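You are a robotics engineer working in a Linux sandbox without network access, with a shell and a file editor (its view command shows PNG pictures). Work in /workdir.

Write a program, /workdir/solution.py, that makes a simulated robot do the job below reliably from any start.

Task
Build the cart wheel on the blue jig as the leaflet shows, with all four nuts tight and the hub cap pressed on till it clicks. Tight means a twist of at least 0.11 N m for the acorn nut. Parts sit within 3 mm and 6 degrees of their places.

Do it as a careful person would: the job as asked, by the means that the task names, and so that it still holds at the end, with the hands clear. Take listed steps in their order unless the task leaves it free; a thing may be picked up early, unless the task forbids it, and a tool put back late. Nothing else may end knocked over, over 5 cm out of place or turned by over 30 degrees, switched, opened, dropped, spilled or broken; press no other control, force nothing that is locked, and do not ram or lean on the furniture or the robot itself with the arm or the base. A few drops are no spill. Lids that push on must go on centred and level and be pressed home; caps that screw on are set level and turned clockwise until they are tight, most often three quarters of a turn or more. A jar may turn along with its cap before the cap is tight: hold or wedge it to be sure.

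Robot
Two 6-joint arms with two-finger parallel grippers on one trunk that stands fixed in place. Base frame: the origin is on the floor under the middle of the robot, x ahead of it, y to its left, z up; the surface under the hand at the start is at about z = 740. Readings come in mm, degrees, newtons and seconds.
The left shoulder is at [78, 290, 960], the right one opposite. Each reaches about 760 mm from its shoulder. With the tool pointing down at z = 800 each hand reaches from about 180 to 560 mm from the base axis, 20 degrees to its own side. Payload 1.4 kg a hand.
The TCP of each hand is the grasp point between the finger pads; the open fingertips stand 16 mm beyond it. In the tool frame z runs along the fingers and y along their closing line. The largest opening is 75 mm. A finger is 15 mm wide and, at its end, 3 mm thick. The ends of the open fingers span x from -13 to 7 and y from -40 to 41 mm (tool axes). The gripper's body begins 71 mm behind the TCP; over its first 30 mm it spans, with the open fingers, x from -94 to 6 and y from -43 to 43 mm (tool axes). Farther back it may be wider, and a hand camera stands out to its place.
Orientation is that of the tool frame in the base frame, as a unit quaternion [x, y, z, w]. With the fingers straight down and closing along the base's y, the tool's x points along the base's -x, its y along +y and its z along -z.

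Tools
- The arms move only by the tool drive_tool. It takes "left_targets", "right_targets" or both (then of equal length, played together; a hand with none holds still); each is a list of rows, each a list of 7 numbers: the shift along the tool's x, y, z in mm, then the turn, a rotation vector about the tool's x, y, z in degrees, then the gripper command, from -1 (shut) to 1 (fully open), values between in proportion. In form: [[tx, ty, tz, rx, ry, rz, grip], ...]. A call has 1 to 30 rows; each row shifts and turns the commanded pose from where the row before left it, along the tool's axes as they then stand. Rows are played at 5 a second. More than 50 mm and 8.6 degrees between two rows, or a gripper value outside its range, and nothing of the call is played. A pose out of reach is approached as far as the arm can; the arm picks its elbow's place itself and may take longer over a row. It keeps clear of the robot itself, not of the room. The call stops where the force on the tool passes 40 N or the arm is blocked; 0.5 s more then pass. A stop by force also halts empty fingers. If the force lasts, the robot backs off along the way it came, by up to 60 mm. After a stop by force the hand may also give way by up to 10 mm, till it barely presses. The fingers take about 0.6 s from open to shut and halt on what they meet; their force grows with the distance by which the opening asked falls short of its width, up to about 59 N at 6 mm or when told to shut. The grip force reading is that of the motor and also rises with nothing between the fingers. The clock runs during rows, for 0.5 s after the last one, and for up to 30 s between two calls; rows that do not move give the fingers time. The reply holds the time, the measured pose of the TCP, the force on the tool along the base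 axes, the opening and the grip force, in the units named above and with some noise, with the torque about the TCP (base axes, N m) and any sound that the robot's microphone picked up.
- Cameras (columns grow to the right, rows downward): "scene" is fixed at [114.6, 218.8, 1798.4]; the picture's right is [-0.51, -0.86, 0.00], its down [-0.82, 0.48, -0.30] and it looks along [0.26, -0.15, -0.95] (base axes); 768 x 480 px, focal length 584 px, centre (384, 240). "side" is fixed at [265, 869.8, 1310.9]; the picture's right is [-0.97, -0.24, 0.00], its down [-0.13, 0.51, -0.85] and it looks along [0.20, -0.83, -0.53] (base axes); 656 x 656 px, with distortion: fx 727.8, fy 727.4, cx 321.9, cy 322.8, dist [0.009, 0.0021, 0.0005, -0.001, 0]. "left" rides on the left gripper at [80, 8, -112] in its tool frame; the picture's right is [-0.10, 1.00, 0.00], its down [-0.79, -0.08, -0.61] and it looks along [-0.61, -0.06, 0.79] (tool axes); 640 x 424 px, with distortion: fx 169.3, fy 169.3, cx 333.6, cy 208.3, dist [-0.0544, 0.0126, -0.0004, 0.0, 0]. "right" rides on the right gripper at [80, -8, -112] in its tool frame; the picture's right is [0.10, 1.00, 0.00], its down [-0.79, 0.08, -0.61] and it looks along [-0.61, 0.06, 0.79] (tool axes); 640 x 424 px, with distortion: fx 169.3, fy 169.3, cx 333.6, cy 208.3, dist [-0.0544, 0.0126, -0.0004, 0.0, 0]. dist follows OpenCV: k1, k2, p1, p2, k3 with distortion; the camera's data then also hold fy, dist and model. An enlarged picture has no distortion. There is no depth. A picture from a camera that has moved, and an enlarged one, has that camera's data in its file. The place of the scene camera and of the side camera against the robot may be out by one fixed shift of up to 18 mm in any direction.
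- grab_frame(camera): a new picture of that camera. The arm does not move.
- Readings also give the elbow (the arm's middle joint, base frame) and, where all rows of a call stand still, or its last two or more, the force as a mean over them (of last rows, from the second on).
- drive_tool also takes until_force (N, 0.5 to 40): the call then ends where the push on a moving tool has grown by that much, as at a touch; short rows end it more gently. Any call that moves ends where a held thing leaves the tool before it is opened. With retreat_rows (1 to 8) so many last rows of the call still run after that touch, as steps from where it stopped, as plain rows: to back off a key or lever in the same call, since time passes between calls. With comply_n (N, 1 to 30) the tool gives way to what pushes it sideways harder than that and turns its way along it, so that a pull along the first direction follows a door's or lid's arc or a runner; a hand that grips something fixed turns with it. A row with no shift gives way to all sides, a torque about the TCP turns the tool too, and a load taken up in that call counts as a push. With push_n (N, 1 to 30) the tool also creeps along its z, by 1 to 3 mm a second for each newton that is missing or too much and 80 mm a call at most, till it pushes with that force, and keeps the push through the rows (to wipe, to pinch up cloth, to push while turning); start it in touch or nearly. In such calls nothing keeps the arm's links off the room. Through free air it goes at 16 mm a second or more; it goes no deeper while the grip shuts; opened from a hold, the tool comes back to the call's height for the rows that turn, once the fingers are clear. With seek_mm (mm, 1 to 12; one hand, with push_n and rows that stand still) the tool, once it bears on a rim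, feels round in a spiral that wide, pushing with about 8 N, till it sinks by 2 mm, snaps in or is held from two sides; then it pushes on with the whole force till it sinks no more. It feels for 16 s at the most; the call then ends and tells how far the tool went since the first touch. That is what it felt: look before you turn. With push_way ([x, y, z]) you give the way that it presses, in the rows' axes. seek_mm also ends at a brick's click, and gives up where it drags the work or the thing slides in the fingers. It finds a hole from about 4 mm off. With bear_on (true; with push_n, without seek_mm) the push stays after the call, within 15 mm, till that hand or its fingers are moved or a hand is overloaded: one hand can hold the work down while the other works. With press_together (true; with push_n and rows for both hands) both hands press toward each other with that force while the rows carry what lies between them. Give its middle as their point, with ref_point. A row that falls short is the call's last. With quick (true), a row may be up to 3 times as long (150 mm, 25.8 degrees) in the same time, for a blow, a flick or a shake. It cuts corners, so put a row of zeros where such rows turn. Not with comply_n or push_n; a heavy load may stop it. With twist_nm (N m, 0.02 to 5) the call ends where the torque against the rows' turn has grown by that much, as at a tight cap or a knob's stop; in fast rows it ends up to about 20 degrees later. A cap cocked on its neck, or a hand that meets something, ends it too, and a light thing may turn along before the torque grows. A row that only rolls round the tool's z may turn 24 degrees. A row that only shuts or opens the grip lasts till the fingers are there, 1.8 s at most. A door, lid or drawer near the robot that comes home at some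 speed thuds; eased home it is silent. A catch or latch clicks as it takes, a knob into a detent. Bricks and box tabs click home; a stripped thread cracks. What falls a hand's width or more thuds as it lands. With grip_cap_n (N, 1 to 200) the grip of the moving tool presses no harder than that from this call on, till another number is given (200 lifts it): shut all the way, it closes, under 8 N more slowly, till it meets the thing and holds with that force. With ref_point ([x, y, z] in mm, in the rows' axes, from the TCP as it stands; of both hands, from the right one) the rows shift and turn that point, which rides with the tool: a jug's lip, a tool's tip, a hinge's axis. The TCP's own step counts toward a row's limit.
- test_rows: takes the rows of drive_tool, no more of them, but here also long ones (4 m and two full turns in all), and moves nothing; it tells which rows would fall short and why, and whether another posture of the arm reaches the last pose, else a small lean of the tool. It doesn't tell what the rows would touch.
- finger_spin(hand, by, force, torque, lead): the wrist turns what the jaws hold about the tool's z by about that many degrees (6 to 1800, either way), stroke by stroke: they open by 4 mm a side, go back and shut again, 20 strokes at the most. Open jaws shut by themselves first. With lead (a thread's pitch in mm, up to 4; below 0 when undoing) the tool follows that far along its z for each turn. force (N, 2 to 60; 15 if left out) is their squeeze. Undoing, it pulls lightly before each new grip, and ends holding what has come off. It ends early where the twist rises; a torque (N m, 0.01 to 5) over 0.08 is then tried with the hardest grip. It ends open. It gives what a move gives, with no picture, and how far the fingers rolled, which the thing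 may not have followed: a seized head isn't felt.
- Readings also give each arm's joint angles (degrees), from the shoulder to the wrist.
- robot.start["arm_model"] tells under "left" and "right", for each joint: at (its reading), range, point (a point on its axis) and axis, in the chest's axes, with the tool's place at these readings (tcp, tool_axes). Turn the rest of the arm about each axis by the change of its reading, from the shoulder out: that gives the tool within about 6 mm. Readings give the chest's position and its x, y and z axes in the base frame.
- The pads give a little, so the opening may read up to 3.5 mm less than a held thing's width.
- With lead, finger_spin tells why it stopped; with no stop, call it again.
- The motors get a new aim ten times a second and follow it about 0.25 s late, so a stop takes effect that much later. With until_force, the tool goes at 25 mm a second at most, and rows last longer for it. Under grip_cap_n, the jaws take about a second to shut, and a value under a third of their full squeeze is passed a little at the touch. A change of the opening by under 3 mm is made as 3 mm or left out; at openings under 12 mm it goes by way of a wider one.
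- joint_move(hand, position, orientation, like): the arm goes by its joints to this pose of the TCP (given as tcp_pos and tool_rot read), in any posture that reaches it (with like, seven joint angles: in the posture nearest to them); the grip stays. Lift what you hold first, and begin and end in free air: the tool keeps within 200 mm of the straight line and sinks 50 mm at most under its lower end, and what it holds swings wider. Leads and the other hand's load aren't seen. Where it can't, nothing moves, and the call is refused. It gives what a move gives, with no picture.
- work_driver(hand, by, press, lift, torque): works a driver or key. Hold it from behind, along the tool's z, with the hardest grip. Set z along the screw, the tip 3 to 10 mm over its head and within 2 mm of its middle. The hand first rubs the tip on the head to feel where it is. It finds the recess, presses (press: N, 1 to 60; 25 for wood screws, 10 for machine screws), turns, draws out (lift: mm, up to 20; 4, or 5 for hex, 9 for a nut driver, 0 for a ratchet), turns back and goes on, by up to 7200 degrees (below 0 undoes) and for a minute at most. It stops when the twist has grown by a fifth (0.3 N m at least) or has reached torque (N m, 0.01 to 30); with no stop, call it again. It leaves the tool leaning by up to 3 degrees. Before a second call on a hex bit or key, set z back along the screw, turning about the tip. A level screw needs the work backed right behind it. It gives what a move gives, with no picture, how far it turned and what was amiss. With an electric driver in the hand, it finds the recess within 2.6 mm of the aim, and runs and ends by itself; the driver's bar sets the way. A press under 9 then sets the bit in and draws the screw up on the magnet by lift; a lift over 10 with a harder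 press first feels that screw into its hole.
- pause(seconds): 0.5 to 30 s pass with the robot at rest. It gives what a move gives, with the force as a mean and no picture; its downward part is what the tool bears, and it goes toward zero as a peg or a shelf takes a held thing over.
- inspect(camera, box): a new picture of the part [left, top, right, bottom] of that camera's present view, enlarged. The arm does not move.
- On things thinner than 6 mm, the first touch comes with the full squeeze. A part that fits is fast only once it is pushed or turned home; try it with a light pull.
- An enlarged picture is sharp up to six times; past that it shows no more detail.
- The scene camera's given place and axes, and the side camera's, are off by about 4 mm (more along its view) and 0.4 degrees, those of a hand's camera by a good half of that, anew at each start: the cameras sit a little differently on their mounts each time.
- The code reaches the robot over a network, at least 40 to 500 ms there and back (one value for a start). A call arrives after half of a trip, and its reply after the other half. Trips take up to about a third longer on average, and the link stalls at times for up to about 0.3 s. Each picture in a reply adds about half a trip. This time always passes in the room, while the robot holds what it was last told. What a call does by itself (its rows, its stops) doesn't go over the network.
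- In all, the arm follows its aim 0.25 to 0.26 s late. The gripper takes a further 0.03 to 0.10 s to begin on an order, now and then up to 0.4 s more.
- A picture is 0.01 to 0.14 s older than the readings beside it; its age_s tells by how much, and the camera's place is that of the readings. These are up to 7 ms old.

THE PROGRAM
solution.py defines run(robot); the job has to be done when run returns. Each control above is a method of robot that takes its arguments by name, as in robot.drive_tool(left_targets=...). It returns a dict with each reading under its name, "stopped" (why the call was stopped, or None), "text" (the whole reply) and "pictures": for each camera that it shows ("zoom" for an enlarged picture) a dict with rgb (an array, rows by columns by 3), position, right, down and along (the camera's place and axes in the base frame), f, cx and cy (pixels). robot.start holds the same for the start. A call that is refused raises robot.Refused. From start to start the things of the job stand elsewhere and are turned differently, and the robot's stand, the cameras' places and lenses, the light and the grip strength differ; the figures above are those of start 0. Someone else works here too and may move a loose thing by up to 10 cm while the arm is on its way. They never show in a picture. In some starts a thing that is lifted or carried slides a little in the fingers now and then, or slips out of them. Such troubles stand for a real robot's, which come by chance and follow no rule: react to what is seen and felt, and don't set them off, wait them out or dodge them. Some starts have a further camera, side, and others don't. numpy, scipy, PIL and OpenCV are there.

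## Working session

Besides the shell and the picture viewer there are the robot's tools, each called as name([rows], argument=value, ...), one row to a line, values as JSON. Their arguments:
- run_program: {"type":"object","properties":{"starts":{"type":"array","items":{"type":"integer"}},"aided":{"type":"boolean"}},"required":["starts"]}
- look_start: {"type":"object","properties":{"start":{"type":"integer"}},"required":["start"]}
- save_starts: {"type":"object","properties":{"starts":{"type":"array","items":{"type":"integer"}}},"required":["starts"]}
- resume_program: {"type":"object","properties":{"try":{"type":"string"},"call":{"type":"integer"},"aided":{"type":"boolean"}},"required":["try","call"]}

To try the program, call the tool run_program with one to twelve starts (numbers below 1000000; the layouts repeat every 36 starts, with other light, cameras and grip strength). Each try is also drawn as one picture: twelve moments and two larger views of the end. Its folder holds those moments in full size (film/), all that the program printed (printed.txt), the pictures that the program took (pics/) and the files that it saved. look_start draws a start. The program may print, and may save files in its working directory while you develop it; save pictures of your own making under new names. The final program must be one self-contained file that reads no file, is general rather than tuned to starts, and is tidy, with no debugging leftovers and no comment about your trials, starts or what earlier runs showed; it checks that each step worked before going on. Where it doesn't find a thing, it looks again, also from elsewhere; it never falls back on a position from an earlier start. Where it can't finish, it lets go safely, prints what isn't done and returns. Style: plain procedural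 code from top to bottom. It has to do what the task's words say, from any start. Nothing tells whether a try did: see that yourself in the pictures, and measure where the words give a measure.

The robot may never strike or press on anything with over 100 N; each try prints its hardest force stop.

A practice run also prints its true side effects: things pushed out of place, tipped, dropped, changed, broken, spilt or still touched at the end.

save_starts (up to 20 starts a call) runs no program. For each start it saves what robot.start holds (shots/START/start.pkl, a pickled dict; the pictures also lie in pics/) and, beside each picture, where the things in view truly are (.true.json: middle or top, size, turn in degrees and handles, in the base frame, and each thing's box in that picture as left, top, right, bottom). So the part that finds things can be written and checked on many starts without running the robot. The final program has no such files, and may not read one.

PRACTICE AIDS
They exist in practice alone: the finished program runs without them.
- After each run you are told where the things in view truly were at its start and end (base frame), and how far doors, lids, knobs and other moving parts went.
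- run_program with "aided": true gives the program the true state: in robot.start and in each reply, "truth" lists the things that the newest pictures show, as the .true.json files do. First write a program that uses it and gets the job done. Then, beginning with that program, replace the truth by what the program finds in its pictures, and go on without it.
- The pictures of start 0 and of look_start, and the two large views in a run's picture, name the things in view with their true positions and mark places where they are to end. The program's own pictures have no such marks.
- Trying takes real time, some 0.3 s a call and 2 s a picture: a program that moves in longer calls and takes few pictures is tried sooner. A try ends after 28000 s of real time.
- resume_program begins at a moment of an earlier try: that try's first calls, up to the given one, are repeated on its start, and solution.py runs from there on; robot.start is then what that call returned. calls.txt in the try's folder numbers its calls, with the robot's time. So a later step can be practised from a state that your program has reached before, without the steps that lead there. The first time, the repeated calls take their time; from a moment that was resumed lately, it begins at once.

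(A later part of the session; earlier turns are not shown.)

```bash
cd /workdir; cat src/p1_geom.py src/p2_arm.py
```

```text
"""Builds the cart wheel on the blue jig. Lengths are in mm, angles in degrees, forces in N."""
import itertools
from collections import namedtuple
from contextlib import suppress

import cv2
import numpy as np
from numpy.linalg import inv, norm
from scipy.linalg import block_diag
from scipy.spatial import ConvexHull
from scipy.spatial.transform import Rotation

cv2.setNumThreads(1)

TABLE = 740.0
SIDE = {'left': 1, 'right': -1}
OTHER = {'left': 'right', 'right': 'left'}
RAD = np.pi / 180

world = {}      # the robot, the jig, the loose parts and the parts that are built in
arms = {}       # what is known of each arm


class Trouble(Exception):
    """A step that cannot be finished."""


class Slip(Trouble):
    """A held part has left the fingers."""


# ---------------------------------------------------------------- geometry

def rx(a):
    c, s = np.cos(a * RAD), np.sin(a * RAD)
    return np.array([[1, 0, 0], [0, c, -s], [0, s, c]])


def ry(a):
    c, s = np.cos(a * RAD), np.sin(a * RAD)
    return np.array([[c, 0, s], [0, 1, 0], [-s, 0, c]])


def rz(a):
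    c, s = np.cos(a * RAD), np.sin(a * RAD)
    return np.array([[c, -s, 0], [s, c, 0], [0, 0, 1]])


def pose(rot=None, at=(0, 0, 0)):
    out = np.eye(4)
    out[:3, 3] = at
    if rot is not None:
        out[:3, :3] = rot
    return out


def shift(x=0.0, y=0.0, z=0.0):
    return pose(at=(x, y, z))


def apply(frame, points):
    return np.asarray(points, float) @ frame[:3, :3].T + frame[:3, 3]


def twist(six):
    return pose(Rotation.from_rotvec(six[3:], degrees=True).as_matrix(), six[:3])


def untwist(frame):
    return np.r_[frame[:3, 3], Rotation.from_matrix(frame[:3, :3]).as_rotvec(degrees=True)]


def unit(v):
    return v / (norm(v, axis=-1, keepdims=True) + 1e-12)


def wrap(angle, period=360.0):
    return (angle + period / 2) % period - period / 2


def yaw_of(frame):
    """Turn about the vertical, for upright parts and for hands whose closing line is level."""
    return np.arctan2(-frame[0, 1], frame[1, 1]) / RAD


def pointing(yaw, tilt):
    """Fingers down, their tips leaning by tilt towards the heading yaw."""
    return rz(yaw) @ ry(180 - tilt)


def blend(a, b, share):
    step = untwist(inv(a) @ b)
    return a @ twist(step * share)


# ---------------------------------------------------------------- the arms

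LOWEST = np.array([-140, -80, 26, -83, 8, -110.0])
HIGHEST = np.array([165, 112, 168, 83, 172, 110.0])
FRICTION = np.array([0.5, 1.7, 0.9, 0.9, 0.7, 0.75])        # how far each joint trails its aim
SCATTER = np.array([0.1, 0.22, 0.3, 0.2, 0.16, 0.2])        # how well each joint makes a small step
STIFFNESS = np.array([80, 80, 80, 10, 10, 10.0]) * RAD      # N m for each degree
ERROR_SIZES = np.r_[30, 30, 6, 0.02, 0.02, 4, [3] * 6, [3] * 6, [0.2] * 6, [1.0] * 6]
MIDDLE = np.array([30, 45, 70, 40, 90, 0.0])


def links(hand, q):
    """The frames of the six joints and of the tool, as the motors read them."""
    s = SIDE[hand]
    steps = [pose(rz(-s * q[0]), (60, 300 * s, 960)), pose(ry(q[1]), (20, 0, 0)), pose(ry(q[2]), (0, 0, 264)),
             pose(ry(q[3]), (-60, 0, 245)), pose(rx(-s * (q[4] - 90)), (0, 0, 74)), pose(rz(-s * q[5])),
             shift(44, 0, 166.3)]
    return list(itertools.accumulate(steps, np.matmul))


def jacobian(hand, q, point):
    """Shift of the point and turn of the tool for one degree of each joint."""
    f, s = links(hand, q), SIDE[hand]
    axes = np.array([-s * f[0][:3, 2], f[1][:3, 1], f[2][:3, 1], f[3][:3, 1], -s * f[4][:3, 0], -s * f[5][:3, 2]])
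    levers = point - np.array([frame[:3, 3] for frame in f[:6]])
    return np.vstack([np.cross(axes, levers).T * RAD, axes.T])


def solve_joints(hand, tool):
    s, rot = SIDE[hand], tool[:3, :3]
    wrist = tool[:3, 3] - rot @ [44, 0, 166.3] - [60, 300 * s, 960]
    swing = np.arctan2(wrist[1], wrist[0]) / RAD
    rot = rz(-swing) @ rot
    pitch, side = np.arctan2(rot[0, 2], rot[2, 2]) / RAD % 360, -np.arcsin(rot[1, 2]) / RAD
    rot = rx(-side) @ ry(-pitch) @ rot
    out, up = norm(wrist[:2]) - 20 - 74 * np.sin(pitch * RAD), wrist[2] - 74 * np.cos(pitch * RAD)
    upper, fore = 264, np.hypot(60, 245)
    bend = np.arccos(np.clip((out ** 2 + up ** 2 - upper ** 2 - fore ** 2) / (2 * upper * fore), -1, 1))
    shoulder = (np.arctan2(out, up) - np.arctan2(fore * np.sin(bend), upper + fore * np.cos(bend))) / RAD
    elbow = (bend + np.arctan2(60, 245)) / RAD
    roll = np.arctan2(rot[1, 0], rot[0, 0]) / RAD
    return np.array([-s * swing, shoulder, elbow, pitch - shoulder - elbow, 90 - s * side, -s * roll])


def error_terms(hand, q, play):
    """The arm's errors: of its foot, of its joints (zero, play, scale) and of its hand."""
    e = arms[hand]['errors']
    return twist(e[:6]), e[6:12] - e[18:24] * play + e[24:] * (q - MIDDLE) / 100, twist(e[12:18])


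def model_pose(hand, q, play):
    foot, joints, palm = error_terms(hand, q, play)
    return foot @ links(hand, q + joints)[-1] @ palm


def hand_pose(hand):
    """Where the fingers truly are, as far as known."""
    arm = arms[hand]
    return arm['patch'] @ model_pose(hand, arm['q'], arm['play'])


def joints_for(hand, target):
    arm = arms[hand]
    foot, _, palm = error_terms(hand, MIDDLE, 0)
    q = solve_joints(hand, inv(arm['patch'] @ foot) @ target @ inv(palm))
    return q - error_terms(hand, q, arm['play'])[1]


def joint_room(hand, target):
    q = joints_for(hand, target)
    return min((q - LOWEST).min(), (HIGHEST - q).min())


def fit_errors(hand):
    """Fits the arm's errors to all poses that its camera has measured against the jig."""
    arm = arms[hand]
    spread = np.array([0.4, 0.4, 0.4, 0.12, 0.12, 0.12])
    for _ in range(4):
        normal, right = np.diag(ERROR_SIZES ** -2.0), -arm['errors'] / ERROR_SIZES ** 2
        for q, play, seen in arm['sightings']:
            foot, joints, _ = error_terms(hand, q, play)
            here = model_pose(hand, q, play)
            miss = untwist(inv(here) @ world['jig']['pose'] @ seen) / spread
            local = np.kron(np.eye(2), here[:3, :3].T)
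            by_foot = np.eye(6)
            by_foot[:3, 3:] = np.cross(np.eye(3), here[:3, 3] - foot[:3, 3]).T * RAD
            by_joint = (local @ np.kron(np.eye(2), foot[:3, :3])
                        @ jacobian(hand, q + joints, apply(inv(foot), here[:3, 3])))
            rows = np.hstack([local @ by_foot, by_joint, np.eye(6), -by_joint * play, by_joint * (q - MIDDLE) / 100])
            rows /= spread[:, None]
            weight = 1 / (1 + miss @ miss / 30)
            normal += weight * rows.T @ rows
            right += weight * rows.T @ miss
        arm['errors'] = arm['errors'] + np.linalg.solve(normal, right)


def read_tool(reply, hand):
    return pose(Rotation.from_quat(reply[hand + '_tool_rot']).as_matrix(), reply[hand + '_tcp_pos'])


def read_joints(reply, hand):
    """The joint readings, with their rounding made good from the tool's pose."""
    q, tool = np.array(reply[hand + '_joint angles'])[[0, 1, 3, 4, 5, 6]], read_tool(reply, hand)
    here = links(hand, q)[-1]
    rows = jacobian(hand, q, here[:3, 3])
    miss = np.r_[tool[:3, 3] - here[:3, 3], untwist(tool @ inv(here))[3:]]
    return q + np.linalg.solve(rows.T @ rows + np.eye(6), rows.T @ miss)


def take_readings(reply):
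    for hand, arm in arms.items():
        q = read_joints(reply, hand)
        arm['play'], arm['q'] = np.clip(arm['play'] + (q - arm['q']) / 0.17, -1, 1), q
        arm['width'] = reply[hand + '_grip_width']
        arm['force'] = np.array(reply[hand + '_wrist_force'])
        arm['moment'] = np.array(reply[hand + '_moment'])


def rows_between(a, b, opening, quick):
    step = untwist(inv(a) @ b)
    n = int(max(norm(step[:3]) / 48, norm(step[3:]) / 8.3) / (3 if quick else 1)) + 1
    stops = [blend(a, b, i / n) for i in range(n + 1)]
    return [[*map(float, untwist(inv(p) @ r)), float(opening / 37.5 - 1)] for p, r in zip(stops, stops[1:])]


def regain(hand):
    """After rows that fell short, brings the arm to a known aim close to where it is."""
    arm, robot = arms[hand], world['robot']
    for lift in (0, 15, 40, 80):
        tool = shift(lift / 2, lift / 2 * SIDE[hand], lift) @ links(hand, arm['q'])[-1]
        q = solve_joints(hand, tool)
        try:
            take_readings(robot.joint_move(hand=hand, position=tool[:3, 3].tolist(), like=np.insert(q, 2, 0).tolist(),
                                           orientation=Rotation.from_matrix(tool[:3, :3]).as_quat().tolist()))
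        except robot.Refused:
            continue
        arm['aim'], arm['side'] = q, np.zeros(6)
        return
    raise Trouble(f'the {hand} arm is stuck')


def send(hand, aims, opening=None, **options):
    """Plays joint aims, one a row. The opening is one value or one for each aim."""
    arm = arms[hand]
    openings = np.broadcast_to(arm['opening'] if opening is None else opening, len(aims))
    tools = [links(hand, q)[-1] for q in [arm['aim'], *aims]]
    rows = [row for a, b, o in zip(tools, tools[1:], openings) for row in rows_between(a, b, o, options.get('quick'))]
    arm['aim'], arm['opening'] = aims[-1], openings[-1]
    for first in range(0, len(rows), 30):
        reply = world['robot'].drive_tool(**{hand + '_targets': rows[first:first + 30]}, **options)
        take_readings(reply)
        world['heard'] += [line for line in reply['text'].splitlines() if line.startswith('heard')]
        if reply['stopped']:
            arm['aim'], arm['side'] = arm['q'], np.zeros(6)
            break
        if 'out of reach' in reply['text']:
            regain(hand)
            break
    if arm['held']:
        kind = arm['held']['kind']
        if 'left the tool' in str(reply['stopped']) or arm['width'] < GRIPS[kind].width - (8 if kind in SLANTS else 5):
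            raise Slip(f'the {kind} has slipped out of the fingers')


def bend(hand, point, force, q=None):
    """How far the aims must lie beyond the joints for a point of the hand to press with that force."""
    return jacobian(hand, arms[hand]['q'] if q is None else q, point)[:3].T @ force / RAD / 1000 / STIFFNESS


def burden(hand):
    """How far the aims must lead to carry what the hand holds."""
    held = arms[hand]['held']
    return bend(hand, place_of(held)[:3, 3], [0, 0, WEIGHTS.get(held['kind'], 0)]) if held else np.zeros(6)


def trail(hand, side):
    """How far the aims must lead for the joints to move to these sides."""
    back, forth = arms[hand]['lead']
    return (forth + back) / 2 + side * (forth - back) / 2 + burden(hand)


def learn_trail(hand, slid, rate):
    """Joints that have just slid to rest show how far they trail."""
    arm = arms[hand]
    behind = arm['aim'] - arm['q'] - burden(hand)
    for j in np.flatnonzero(slid):
        way, side = int(arm['side'][j] > 0), arm['side'][j]
        found = np.clip(behind[j], side * FRICTION[j] - 2.5, side * FRICTION[j] + 2.5)
        arm['lead'][[way, 1 - way], j] += rate * (found - arm['lead'][way, j]) * np.array([1, 0.4])


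def follow(hand, path, opening=None, extra=0.0, free=True, **options):
    """Takes the joints along a path, their aims leading by what friction takes, plus extra."""
    arm = arms[hand]
    aims, turned_at, run = [], arm['q'].copy(), np.zeros(6)
    for q, more in zip(path, np.broadcast_to(extra, (len(path), 6))):
        going = abs(q - turned_at) > 0.12
        side = np.where(going, np.sign(q - turned_at), arm['side'])
        run = run * (side == arm['side']) + going * abs(q - turned_at)
        arm['side'], turned_at = side, np.where(going, q, turned_at)
        aims.append(q + trail(hand, arm['side']) + more)
    send(hand, aims, opening, **options)
    if free:
        learn_trail(hand, run > 0.7, 0.4)


def eased(n):
    return (1 - np.cos(np.arange(1, n + 1) * np.pi / n)) / 2


def line_to(hand, start, end, pace):
    """Joint path of a straight, eased move; pace is the mean step of a row."""
    step = untwist(inv(start) @ end)
    n = int(max(norm(step[:3]) / pace, norm(step[3:]) / min(5, pace / 3))) + 2
    path = [joints_for(hand, blend(start, end, share)) for share in eased(n)]
    return [np.clip(q, LOWEST - [0, 0, 8, 3, 3, 4], HIGHEST + 3) for q in path]


def move(hand, *targets, pace=25, opening=None, free=True):
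    stops = [hand_pose(hand), *targets]
    path = [q for a, b in zip(stops, stops[1:]) for q in line_to(hand, a, b, pace)]
    follow(hand, path + path[-1:], opening, free=free)


def miss_of(hand, target, point):
    """Shift of a point of the hand, and turn, that would bring the hand to the target."""
    here = hand_pose(hand)
    return np.r_[apply(target, point) - apply(here, point), untwist(target @ inv(here))[3:]]


def nudge(hand, miss, point, allowed):
    """One small correction, by those joints that promise to leave the least of the miss."""
    arm = arms[hand]
    rows = jacobian(hand, arm['q'], apply(hand_pose(hand), point)) / allowed[:, None]
    miss = miss / allowed
    best = (np.inf,)
    for chosen in itertools.product((False, True), repeat=6):
        chosen = np.array(chosen)
        if chosen.any():
            part = rows[:, chosen]
            step = np.linalg.solve(part.T @ part + 0.01 * np.eye(chosen.sum()), part.T @ miss)
            cost = norm(miss - part @ step) ** 2 + 0.5 * norm(part * SCATTER[chosen]) ** 2
            if cost < best[0]:
                best = (cost, chosen, step)
    _, chosen, step = best
    before, goal = arm['q'], arm['q'].copy()
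    goal[chosen] += step
    arm['side'][chosen] = np.sign(step)
    aim = goal + trail(hand, arm['side'] * chosen)
    send(hand, [aim, aim])
    arm['asked'] = goal - before  #D
    learn_trail(hand, chosen & ((abs(arm['q'] - before) > 0.22) | (abs(goal - before) > 0.45)), 0.4)


def settle(hand, target, point=(0, 0, 0), allowed=(1, 1, 1, 1.5, 1.5, 1.5), tries=6):
    """Corrects the hand's pose until each part of its miss is about within what is allowed."""
    allowed = np.array(allowed, float)
    for _ in range(tries):
        miss = miss_of(hand, target, point)
        if norm(miss / allowed) < 1.3:
            return True
        nudge(hand, miss, point, allowed)
    return norm(miss_of(hand, target, point) / allowed) < 1.3


def set_fingers(hand, opening, rows=3, **options):
    send(hand, [arms[hand]['aim']] * rows, opening, **options)


def relax(hand, opening=None):
    """Takes the strain out of the joints, and then sets the fingers."""
    arm = arms[hand]
    arm['side'] = np.zeros(6)
    rest = arm['q'] + trail(hand, arm['side'])
    send(hand, [rest] * 5, [arm['opening']] * 2 + [arm['opening'] if opening is None else opening] * 3)


def shoulder_way(hand, point):
    """The point's shift for each mm that the shoulder alone lowers it, and the joints' turn for that."""
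    column = jacobian(hand, arms[hand]['q'], point)[:3, 1]
    return column / -column[2], np.eye(6)[1] / -column[2]


def sink(hand, point, depth):
    """Lowers the point by the shoulder alone, the other joints resting."""
    arm = arms[hand]
    arm['side'] = np.eye(6)[1]
    first, step = arm['q'] + trail(hand, arm['side']), shoulder_way(hand, point)[1] * depth
    send(hand, [first + step * share for share in (0, 0.25, 0.5, 0.75, 1, 1)])
```

```bash
cd /workdir; cat src/p8_place.py
```

```text
# ---------------------------------------------------------------- setting a part in

# height of the seat on the jig; heights over it at which the part meets its guide, and at which the fingers let it go
Seat = namedtuple('Seat', 'height entry release')
SEATS = {
    'bolt': Seat(35.9, 4.6, 0),
    'lower bearing': Seat(12.8, 59.5, 0),
    'spacer': Seat(24.8, 47.5, 0),
    'red rim half': Seat(10.7, 17, 0),
    'upper bearing': Seat(54, 18.3, 7),
    'tyre': Seat(14, 28.5, 13),
    'white rim half': Seat(44.3, 21.7, 11),
    'washer': Seat(47.3, 10.5, 1),
    'nut': Seat(50.3, 7.8, 7),
    'seal': Seat(66.6, 5.7, 0),
    'cap': Seat(48.1, 25.9, 11.9),
}
# a part is on its guide when it is this far under the entry, and this near to its axis
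GUIDED = {'nut': (-0.5, 1.3), 'seal': (0.9, 1.6)}
# level faces of the wheel: what they belong to, what covers them, and their height and radii
FACES = [('jig', 'red rim half', (10, 15, 80)), ('red rim half', 'white rim half', (44.2, 24, 60)),
         ('tyre', None, (55.3, 72, 92)), ('white rim half', None, (47.3, 25, 52))]
WATCHES = [(-10, 200, 128), (-80, 200, 112), (30, 205, 155)]
PITCH = 1.25
NUT_OPENING = 25
TIGHT = 0.35    # N m as read, of which the joints' friction takes up to half

# kind: radius and height at which the fingertips press on it, and their opening
PRESSES = {
    'upper bearing': (0, 12, 17),
    'tyre': (83, 41, 0),
    'white rim half': (65, 14.6, 0),
    'seal': (0, 7.8, 17),
    'cap': (0, 30.7, 8),
}


def adopt(view):
    """Takes the view's measured pose for that of its hand."""
    arm = arms[view['hand']]
    if min(norm(arm['q'] - q) for q, _, _ in arm['sightings']) > 10:
        record(view)
    arm['patch'] = view['pose'] @ inv(model_pose(view['hand'], arm['q'], arm['play']))


def watch(hand, place=WATCHES[0], way=travel):
    """Sets the hand's camera to look at the jig from the side."""
    spot = world['jig']['pose'][:3, 3] + np.multiply(place, [1, SIDE[hand], 1])
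    target = within_reach(hand, spot, heading(hand, spot), 25)
    if norm(untwist(inv(target) @ hand_pose(hand))) > 20:
        way(hand, target, opening=0)


def against_built(views, fixed, point, reach, screens=()):
    """Measures the views' poses against fixed things, and adopts them; gives those views for which this has worked."""
    playing = [(thing, [0.3, 0.3, 0, 0, 0, 0.3]) for thing in fixed if thing['kind'] == 'white rim half']
    unsure = views
    for wide in (reach, 14):
        for view in unsure:
            view['pose'] = hand_pose(view['hand'])
            align(view, fixed, point, wide, screens)
        if unsure:
            fit(views, fixed, [(view, [2, 2, 2, 0.5, 0.5, 0.5]) for view in views] + playing, screens)
            unsure = [view for view in views if view['match'] <= 0.42]
    if unsure: dbg('UNSURE', [(v['hand'], v['match'], v['count']) for v in views])  #D
    views = [view for view in views if view['match'] > 0.42]
    DEV['was'] = [untwist(inv(hand_pose(v['hand'])) @ v['pose'])[:3] for v in views]  #D
    for view in views:
        adopt(view)
    return views


def sight(part, reach=3):
    """Both cameras measure their hands and the part, held or not, against what is built."""
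    fixed, size = [thing for thing in assembly() if thing is not part], KINDS[part['kind']].outer
    span = 2.2 * size + 110 if size > 50 else 150 if any(thing['kind'] == 'red rim half' for thing in fixed) else 115
    views = [view for view in (look(hand, apply(place_of(part), (0, 0, -3)), span) for hand in SIDE) if view]
    views, part['match'] = against_built(views, fixed, place_of(part)[:3, 3], reach, [part]), 0
    if not views:
        return False
    before = part['pose']  #D
    found = (measure_held if part['holder'] else measure_built)(views, part, fixed)
    dbg('sight', DEV['fits'], [(t['kind'][:3], round(t['match'], 2), t['count']) for t in (*fixed, part) if t['count'] > 100 or t is part], untwist(inv(before) @ part['pose']), *DEV['was'])  #D
    return found


def sight_surely(part, reach, content):
    """Sights the part, and again from other places until content says that this will do."""
    found = sight(part, reach)
    for place in (*WATCHES[1:], WATCHES[0]):
        if found and content(part):
            break
        watch(OTHER[part['hand']], place, move)
        found = sight(part, 8)
    return found


def facing(part, seat, yaw):
    """The seat, turned so that the hand holds the part on it with that yaw."""
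    return seat @ pose(rz(yaw - yaw_of(over(part, seat, 0))))


def swing_of(nut, seat):
    """The hand's first and last yaw in a stroke that turns the nut."""
    others = [thing for thing in assembly() if thing is not nut]
    return best_swing(np.array([merit(nut['holder'], over(nut, facing(nut, seat, yaw), 0), 26, others) for yaw in YAWS]))[1:]


def turned_seat(part, seat):
    """The seat, turned to that one of its equal positions which suits the holding hand best."""
    kind, hand = part['kind'], part['holder']
    if kind == 'nut':
        return facing(part, seat, swing_of(part, seat)[0])
    seats = [seat @ pose(rz(yaw)) for yaw in range(0, 360, KINDS[kind].symmetry or 5)]
    return max(seats, key=lambda turned: merit(hand, over(part, turned, SEATS[kind].release), GRIPS[kind].width + 10, assembly())
               - 3 * out_of_sight(hand, over(part, turned, SEATS[kind].entry), apply(seat, (0, 0, SEATS[kind].entry))))


def out_of_sight(hand, target, point):
    """Whether the hub hides the point from the hand's camera."""
    hub = shape(tubes=[(0, 20, 0, 68)])
    point, eye = apply(inv(world['jig']['pose']), [point, (target @ arms[hand]['mount'])[:3, 3]])
    return hidden(point[None], eye, hub, 0)[0]


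def over(part, seat, height):
    """The hand's pose that holds the part at that height over the seat."""
    return shift(z=height) @ seat @ inv(part['pose'])


def offset(part, seat):
    """Shift and turn of the part from its seat, in the world's axes."""
    place = place_of(part)
    return np.r_[place[:3, 3] - seat[:3, 3], untwist(place @ inv(seat))[3:]]


def line_up(part, seat, entry):
    """Corrects the hand until the part would meet its guide, if the shoulder alone lowered it."""
    kind = part['kind']
    lean = 1.2 if KINDS[kind].outer > 50 else 2.5
    keyed = KINDS[kind].symmetry > 0 and kind != 'nut'
    allowed = np.array([0.7, 0.7, 1.5, lean, lean, 4 if not keyed else 2.2 if kind == 'bolt' else 0.8])
    for nudges in (3, 3, 2, 0):
        sight(part, 3)
        for count in range(nudges + 1):
            miss = offset(part, seat if keyed else seat @ pose(rz(yaw_of(place_of(part)) - yaw_of(seat))))
            gap = miss[2] - entry
            miss[:3] = *(miss[:3] + shoulder_way(part['holder'], place_of(part)[:3, 3])[0] * gap)[:2], gap - np.clip(gap, 2, 6)
            good = norm(miss / allowed) < 1.5
            if good or count == nudges:
                break
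            nudge(part['holder'], -miss, part['pose'][:3, 3], allowed)
        dbg('   line', count, gap, miss)  #D
        if good and count == 0:
            return


def wiggle(part, seat, height, push, shake, turns=2):
    """Presses the part towards that height over its seat, with a small circling force to free it."""
    hand, point = part['holder'], place_of(part)[:3, 3]
    arm, miss, step = arms[hand], offset(part, seat), np.zeros(6)
    wish = -np.r_[1.3 * miss[:2], np.clip(miss[2] - height, 0, 10), miss[3:]]
    rows = jacobian(hand, arm['q'], point)
    if push > 2 or turns == 1:
        step = np.linalg.solve(rows, wish * [0.3, 0.3, 1, 0.5, 0.5, 0])
    else:
        step[[1, 3, 4]] = np.linalg.solve(rows[:3, [1, 3, 4]], wish[:3])
    arm['side'] = np.eye(6)[1] + np.clip(step, -1, 1) * [0, 0, 1, 0, 0, 0]
    middle = arm['q'] + step + trail(hand, arm['side'])
    send(hand, [middle + bend(hand, point, rz(60 * k) @ [shake * share, 0, -push])
                for k, share in enumerate([0, 0.7, *[1] * (6 * turns - 3), 0.7, 0.4, 0])])


def on_guide(part):
    depth, slack = GUIDED.get(part['kind'], (2.5, 3))
    miss = offset(part, part['seat'])
    return miss[2] < SEATS[part['kind']].entry - depth and norm(miss[:2]) < slack


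def enter(part):
    """Brings the part onto its guide, with another try wherever it comes to rest beside it."""
    hand, seat, entry = part['holder'], part['seat'], SEATS[part['kind']].entry
    for _ in range(6):
        move(hand, over(part, seat, entry + 5), pace=6, free=offset(part, seat)[2] > entry + 3)
        line_up(part, seat, entry)
        sink(hand, place_of(part)[:3, 3], offset(part, seat)[2] - entry + (3.25 if part['kind'] == 'nut' else 4.75))
        for shake in (1, 2, 0):
            found = sight(part)
            dbg('   enter', offset(part, seat), arms[hand]['force'])  #D
            if found and on_guide(part):
                return
            if shake == 0 or norm(offset(part, seat)[:2]) > 2.6:
                break
            wiggle(part, seat, entry - 5, 2, shake)
    raise Trouble(f"the {part['kind']} does not go into its place")


def lead_down(part):
    """Leads the part down its guide as far as the fingers have room, pressing harder while it sticks."""
    seat, height, push = part['seat'], SEATS[part['kind']].release, 1
    while push < 34 and offset(part, seat)[2] > height + 0.8:
        before = offset(part, seat)[2]
        wiggle(part, seat, height - 2, push, 1, 1)
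        stuck = before - offset(part, seat)[2] < 4
        if stuck or offset(part, seat)[2] < height + 0.8:
            sight(part)
        dbg('   lead', push, offset(part, seat), arms[part['holder']]['force'])  #D
        push += 3 * stuck


def let_go(part, slipped):
    """Opens the fingers and looks where the part has come to rest; False if that is not over its seat."""
    guided = on_guide(part)
    open_hand(part)
    if norm(offset(part, part['seat'])[:2]) > 20:
        return False
    world['built'].append(part)
    found = sight_surely(part, 3, lambda _: seated(part) or part['match'] > 0.7)
    dbg('RESTS', part['kind'], offset(part, part['seat']), part['match'])  #D
    return part['match'] > 0.6 if slipped else found or guided


def grip_again(part):
    """Grips a part that rests short of its seat, as it was held before."""
    hand, kind, seat = part['hand'], part['kind'], part['seat']
    target = shift(*offset(part, seat)[:3]) @ seat @ inv(part['grip'])
    move(hand, shift(z=max(-miss_of(hand, target, CORNER)[2], 20)) @ target, target, pace=8, opening=GRIPS[kind].width + 12)
    sight(part)
    settle(hand, shift(*offset(part, seat)[:3]) @ seat @ inv(part['grip']), CORNER, (1.2, 1.2, 0.8, 2, 2, 2))
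    close_on(hand, kind, hand_pose(hand))
    hold(hand, part, part['grip'])
    if not holds(hand, kind):
        raise Slip(f'the fingers have missed the {kind}')
    sight(part)


def press(part, spot, opening, force):
    """Presses on a spot of the part with the fingertips."""
    hand, goal = part['hand'], pose(at=spot)
    target = max((pose(pointing(yaw, tilt), spot) @ shift(*-CORNER) for yaw in YAWS for tilt in range(12, 50, 6)),
                 key=lambda p: merit(hand, shift(z=3) @ p, opening, assembly()) + 3 * abs(p[2, 2]))
    tip = {'holder': hand, 'pose': inv(target) @ goal}
    move(hand, over(tip, goal, max(offset(tip, goal)[2], 20)), over(tip, goal, 8), pace=10, opening=opening)
    sight(part)
    settle(hand, over(tip, goal, 4), CORNER, (0.9, 0.9, 2, 3, 3, 5))
    sink(hand, spot, offset(tip, goal)[2] + 2)
    for push in np.linspace(0, force, 5)[1:]:
        wiggle(tip, goal, -3, push, 1, 1)
        dbg('   press', push, offset(tip, goal), arms[hand]['force'])  #D
        if part['kind'] == 'cap' and clicked():
            break
    relax(hand)
    move(hand, shift(z=30) @ hand_pose(hand), pace=8)
    sight_surely(part, 3, lambda _: seated(part) or part['match'] > 0.7)
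    dbg('PRESSED', part['kind'], offset(part, part['seat']), part['match'])  #D


def clicked():
    return any('snap' in sound or 'click' in sound for sound in world['heard'])


def seated(part):
    miss = offset(part, part['seat'])
    return norm(miss[:2]) < 2.5 and miss[2] < (1 if part['kind'] in PRESSES else 1.4) and norm(miss[3:5]) < 4


def count_in(part):
    """A part that has been seen on its seat serves as a landmark from then on, unless it is covered."""
    kind, seat = part['kind'], part['seat']
    slack = offset(part, seat)[:2] * (kind in ('tyre', 'white rim half', 'washer'))
    part['pose'] = shift(*slack) @ seat @ pose(rz(yaw_of(part['pose']) - yaw_of(seat)))
    part['shape'] = BUILT_SHAPES.get(kind, part['shape'])


def press_home(part):
    """Presses a part that has stopped short of its seat, on its highest side if it is wide."""
    radius, top, opening = PRESSES[part['kind']]
    for force in (20, 28, 32, 32):
        if seated(part) and (part['kind'] != 'cap' or clicked()):
            return
        spots = apply(part['pose'], corners(12, 2 * radius, top))
        press(part, spots[spots[:, 2].argmax()], opening, force)


def swing(hand, holding, first, last, step, push=0):
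    """Turns the hand about a stud from one yaw to another; holding gives its pose for a yaw."""
    path = [joints_for(hand, holding(first + (last - first) * share)) for share in eased(int(abs(last - first) / step) + 2)]
    pressing = [bend(hand, apply(holding(first), CORNER), [0, 0, -push], q) for q in path]
    follow(hand, path, extra=pressing, free=False, quick=step > 5)


def start_nut(nut):
    """Turns the nut onto its bolt until it holds against a light pull. Its seat turns with it."""
    hand, seat, entry = nut['holder'], nut['seat'], SEATS['nut'].entry
    first, last = swing_of(nut, seat)
    for _ in range(6):
        enter(nut)
        swing(hand, lambda yaw: over(nut, facing(nut, seat, yaw), entry - 1.5), first, last, 4, 2.5)
        relax(hand)
        move(hand, shift(z=8) @ hand_pose(hand), pace=3, free=False)
        found, miss = sight(nut), offset(nut, seat)
        dbg('   pulled', first, last, miss)  #D
        if found and miss[2] < entry + 0.8 and norm(miss[:2]) < 2:
            nut.update(seat=facing(nut, seat, yaw_of(hand_pose(hand))), started=True)
            return
    raise Trouble('a nut does not catch its thread')


def torque_on(hand, seat):
    """The torque with which the hand turns something clockwise about the seat, its joints' friction included."""
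    arm = arms[hand]
    return (arm['moment'] + np.cross(hand_pose(hand)[:3, 3] - seat[:3, 3], arm['force']) / 1000)[2]


def stroke(hand, holding, seat, start, end, step):
    """Turns the gripped nut in steps. Tells whether it resisted: by its torque, or by prising the jaws apart."""
    width = arms[hand]['width']
    yaws = np.linspace(start, end, max(int((start - end) / step + 0.7), 1) + 1)
    for first, last in zip(yaws, yaws[1:]):
        swing(hand, holding, first, last, 9 if step > 30 else 4)
        dbg('   stroke', first, yaw_of(hand_pose(hand)), arms[hand]['width'], arms[hand]['moment'][2], torque_on(hand, seat), miss_of(hand, holding(last), CORNER)[:3])  #D
        if torque_on(hand, seat) > TIGHT or arms[hand]['width'] > width + 0.8:
            return True
    return False


def plan_strokes(nut):
    """The hand that best turns the nut, its tilt, and its first and last yaw."""
    others, plans = [thing for thing in assembly() if thing is not nut], []
    for hand, tilt in itertools.product(SIDE, range(18, 55, 6)):
        grasps = [grasp_at('nut', nut['seat'], yaw, tilt, 0, 2) for yaw in YAWS]
        worth, *ends = best_swing(np.array([merit(hand, grasp, NUT_OPENING, others) for grasp in grasps]))
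        plans.append((worth - 0.05 * tilt, hand, tilt, *ends))
    dbg('plan', max(plans))  #D
    return max(plans)[1:]


def tighten(nut):
    """Turns the nut down stroke by stroke, until it is seated and has resisted in two strokes running."""
    hand, tilt, first, last = plan_strokes(nut)
    nut['hand'], seat = hand, nut['seat']
    height, flat = offset(nut, seat)[2], yaw_of(nut['pose']) + 30

    def holding(yaw):
        return grasp_at('nut', seat, yaw, tilt, 0, max(height, 0) + 1)
    watch(OTHER[hand])
    travel(hand, shift(z=30) @ holding(last), NUT_OPENING)
    unseen, resisted, astride = 360, False, False
    for _ in range(3000 // (first - last) + 10):
        start = first + 5 - (first + 5 - flat) % 60
        start += 60 * (start < last + 15)
        swing(hand, lambda yaw: shift(z=0 if astride else 30) @ holding(yaw), yaw_of(hand_pose(hand)), start, 9)
        if not astride:
            sight(nut, 6)
            move(hand, holding(start), pace=8)
        if (unseen > 300 or resisted or not astride) and sight(nut):
            height, unseen = (height + offset(nut, seat)[2]) / 2, 0
            dbg('   nut', height, offset(nut, seat), nut['match'])  #D
        settle(hand, holding(start), CORNER, (2.5, 2.5, 2, 3, 3, 6), 2)
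        set_fingers(hand, 0, 3, grip_cap_n=GRIPS['nut'].squeeze)
        was, astride = resisted, holds(hand, 'nut')
        resisted = astride and stroke(hand, holding, seat, start, last, 7 if was else 20 if height < 0.9 else 120)
        if astride:
            flat = yaw_of(hand_pose(hand))
            unseen, height = unseen + start - flat, height - (start - flat) * PITCH / 360
            nut['pose'] = seat @ pose(rz(flat - 30 - yaw_of(seat)), (0, 0, max(height, 0)))
        relax(hand, NUT_OPENING)
        done = was and resisted and height < 1
        astride = astride and norm(miss_of(hand, holding(flat), CORNER)[:2]) < 6
        if done or not astride:
            dbg('   lifted', done)  #D
            move(hand, shift(z=30) @ hand_pose(hand), pace=8)
        if done:
            return
    raise Trouble('a nut does not get tight')


def carry(part):
    """Holds a part that has been taken over its seat, the other hand watching."""
    kind, hand = part['kind'], part['holder']
    watch(OTHER[hand])
    part['seat'] = turned_seat(part, part['seat'])
    travel(hand, over(part, part['seat'], max(SEATS[kind].entry + 18, PIN_TOP + 12 - SEATS[kind].height)))
    if not sight_surely(part, 8, lambda _: True):
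        raise Trouble(f'the {kind} is not to be seen in the fingers')
    if joint_room(hand, over(part, part['seat'], SEATS[kind].entry)) < -3:
        raise Trouble(f'the {kind} lies askew in the fingers')


def bring(part):
    """Brings a part onto its guide and down it; False if it has ended somewhere else."""
    try:
        if 'grip' in part:
            grip_again(part)
        elif take(part):
            carry(part)
        else:
            return False
        if part['kind'] == 'nut':
            start_nut(part)
        else:
            if not on_guide(part):
                enter(part)
            lead_down(part)
        return let_go(part, False)
    except Slip as slip:
        print(slip)
        dbg('SLIP', place_of(part)[:3, 3])  #D
        return let_go(part, True)
    except Trouble as trouble:
        if not part['holder']:
            raise
        print(trouble)
        dbg('PUT BACK', trouble)  #D
        put_back(part)
        return False


def lying_near(views, kind, middle, spots):
    """The part of that kind that best fits the views, if it stood on one of the spots round the middle."""
    thing = thing_of(kind, shift(*middle))
    thing['pose'] = best_shift(views, [thing], spots - middle, assembly())[0] @ thing['pose']
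    locate(views, thing, 2, assembly(), rise=2)
    return {**thing, 'pose': stood(thing, [middle[2]])}


def find_on_wheel(kind):
    """Looks for a small part that has fallen onto a level face of what is built."""
    built, jig = [thing['kind'] for thing in [world['jig'], *world['built']]], world['jig']['pose']
    faces = [face for owner, cover, face in FACES if owner in built and cover not in built]
    hub, studs = apply(jig, (0, 0, 45)), apply(jig, [(*stud, 0) for stud in STUDS])
    for place in WATCHES:
        if kind not in missing() or KINDS[kind].outer > 25:
            return
        for hand in SIDE:
            watch(hand, place)
        views = against_built([view for view in (look(hand, hub, 280) for hand in SIDE) if view], assembly(), hub, 8)
        trials = []
        for height, inner, outer in faces if views else ():
            spots = level_grid(outer, 1.5)
            spots = apply(jig, spots[(inner < norm(spots, axis=1)) & (norm(spots, axis=1) < outer)] + [0, 0, height])
            trials += [lying_near(views, kind, middle, spots[norm(spots - middle, axis=1) < outer / 2])
                       for middle in apply(jig, corners(8, inner + outer, height))]
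        dbg('on wheel', [(t['pose'][:3, 3].round(), round(t['match'], 2), t['count']) for t in trials if t['match'] > 0.5])  #D
        for thing in sorted(trials, key=lambda trial: -trial['match']):
            if thing['match'] > 0.7 and thing['count'] > 25 and norm((studs - thing['pose'][:3, 3])[:, :2], axis=1).min() > 9:
                note(thing)


def search(kind, near):
    """Looks for a missing part on the table and on the wheel, beginning near a place."""
    if norm(near[:2] - world['jig']['pose'][:2, 3]) < 100:
        find_on_wheel(kind)
    survey(near, kind)


def seat_of(kind, stud):
    return world['jig']['pose'] @ pose(rz(30 if kind == 'bolt' else 0), (*stud, SEATS[kind].height))


def next_part(kind, stud):
    """A loose part of that kind, with its seat: one that lies on the wheel, or else the nearest."""
    for _ in range(3):
        parts = [thing for thing in world['loose'] if thing['kind'] == kind]
        if parts:
            part = min(parts, key=lambda thing: (thing['pose'][2, 3] < TABLE + 30, thing['pose'][0, 3]))
            part['seat'] = seat_of(kind, stud)
            return part
        search(kind, world['jig']['pose'][:3, 3])
    raise Trouble(f'no {kind} was found')


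def build_in(kind, stud):
    """Builds one part in, and does again what has not worked."""
    part, world['heard'] = None, []
    for _ in range(8):
        part = part or next_part(kind, stud)
        if not bring(part):
            forget(part)
            search(kind, part['pose'][:3, 3])
            part = None
            continue
        if kind in PRESSES:
            press_home(part)
        if part.get('started'):
            tighten(part)
        if seated(part):
            count_in(part)
            return
    raise Trouble(f'the {kind} does not get onto its seat')


def fetch_washers():
    """Lays those washers on the open table which the wheel, once built, would put out of reach."""
    wheel = [thing_of(kind, seat_of(kind, (0, 0))) for kind in ('tyre', 'white rim half', 'upper bearing')]
    spots = {}
    for _ in range(7):
        washers = [thing for thing in world['loose'] if thing['kind'] == 'washer']
        for washer in washers:
            washer['seat'] = seat_of('washer', STUDS[0])
        shut_in = [washer for washer in washers if best_grasp(washer, wheel)[0] < -4.5]
        if not shut_in:
            return
        washer = shut_in[0]
        hand = best_grasp(washer, everything())[1]
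        spots[hand] = spots.get(hand) or bare_table(hand)
        try:
            if take(washer):
                washer['home'] = free_place(washer, spots.get(washer['holder'], ()))
                dbg('ASIDE', washer['home'][:3, 3], len(spots[hand]))  #D
                put_back(washer)
        except Slip:
            open_hand(washer)
        forget(washer)
        survey(washer['pose'][:3, 3], 'washer')


# ---------------------------------------------------------------- the job

MIDST = [(0, 0)]
LEAFLET = [(kind, stud) for kind, studs in (
    ('bolt', STUDS), ('lower bearing', MIDST), ('spacer', MIDST), ('red rim half', MIDST), ('upper bearing', MIDST),
    ('tyre', MIDST), ('white rim half', MIDST), ('washer', STUDS), ('nut', STUDS), ('seal', MIDST), ('cap', MIDST),
) for stud in studs]


def clear_away():
    """Sets down what is still held, and takes both hands out of the way."""
    for hand, arm in arms.items():
        if arm['held']:
            put_back(arm['held'])
        elif arm['width'] < 45 and hand_pose(hand)[2, 3] < TABLE + 100:
            relax(hand, arm['width'] + 8)
    for hand in SIDE:
        park(hand)


def run(robot):
    steps = list(LEAFLET)
    wake(robot)
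    try:
        get_ready()
        survey()
        find_rail()
        fetch_washers()
        while steps:
            build_in(*steps[0])
            steps.pop(0)
    except (Trouble, robot.Refused) as trouble:
        print(f'Stopped: {trouble}.')
    try:
        clear_away()
    except (Trouble, robot.Refused) as trouble:
        print(f'The hands are not clear: {trouble}.')
    print('Not done: ' + ', '.join(kind for kind, _ in steps) if steps else 'The wheel is built.')
```

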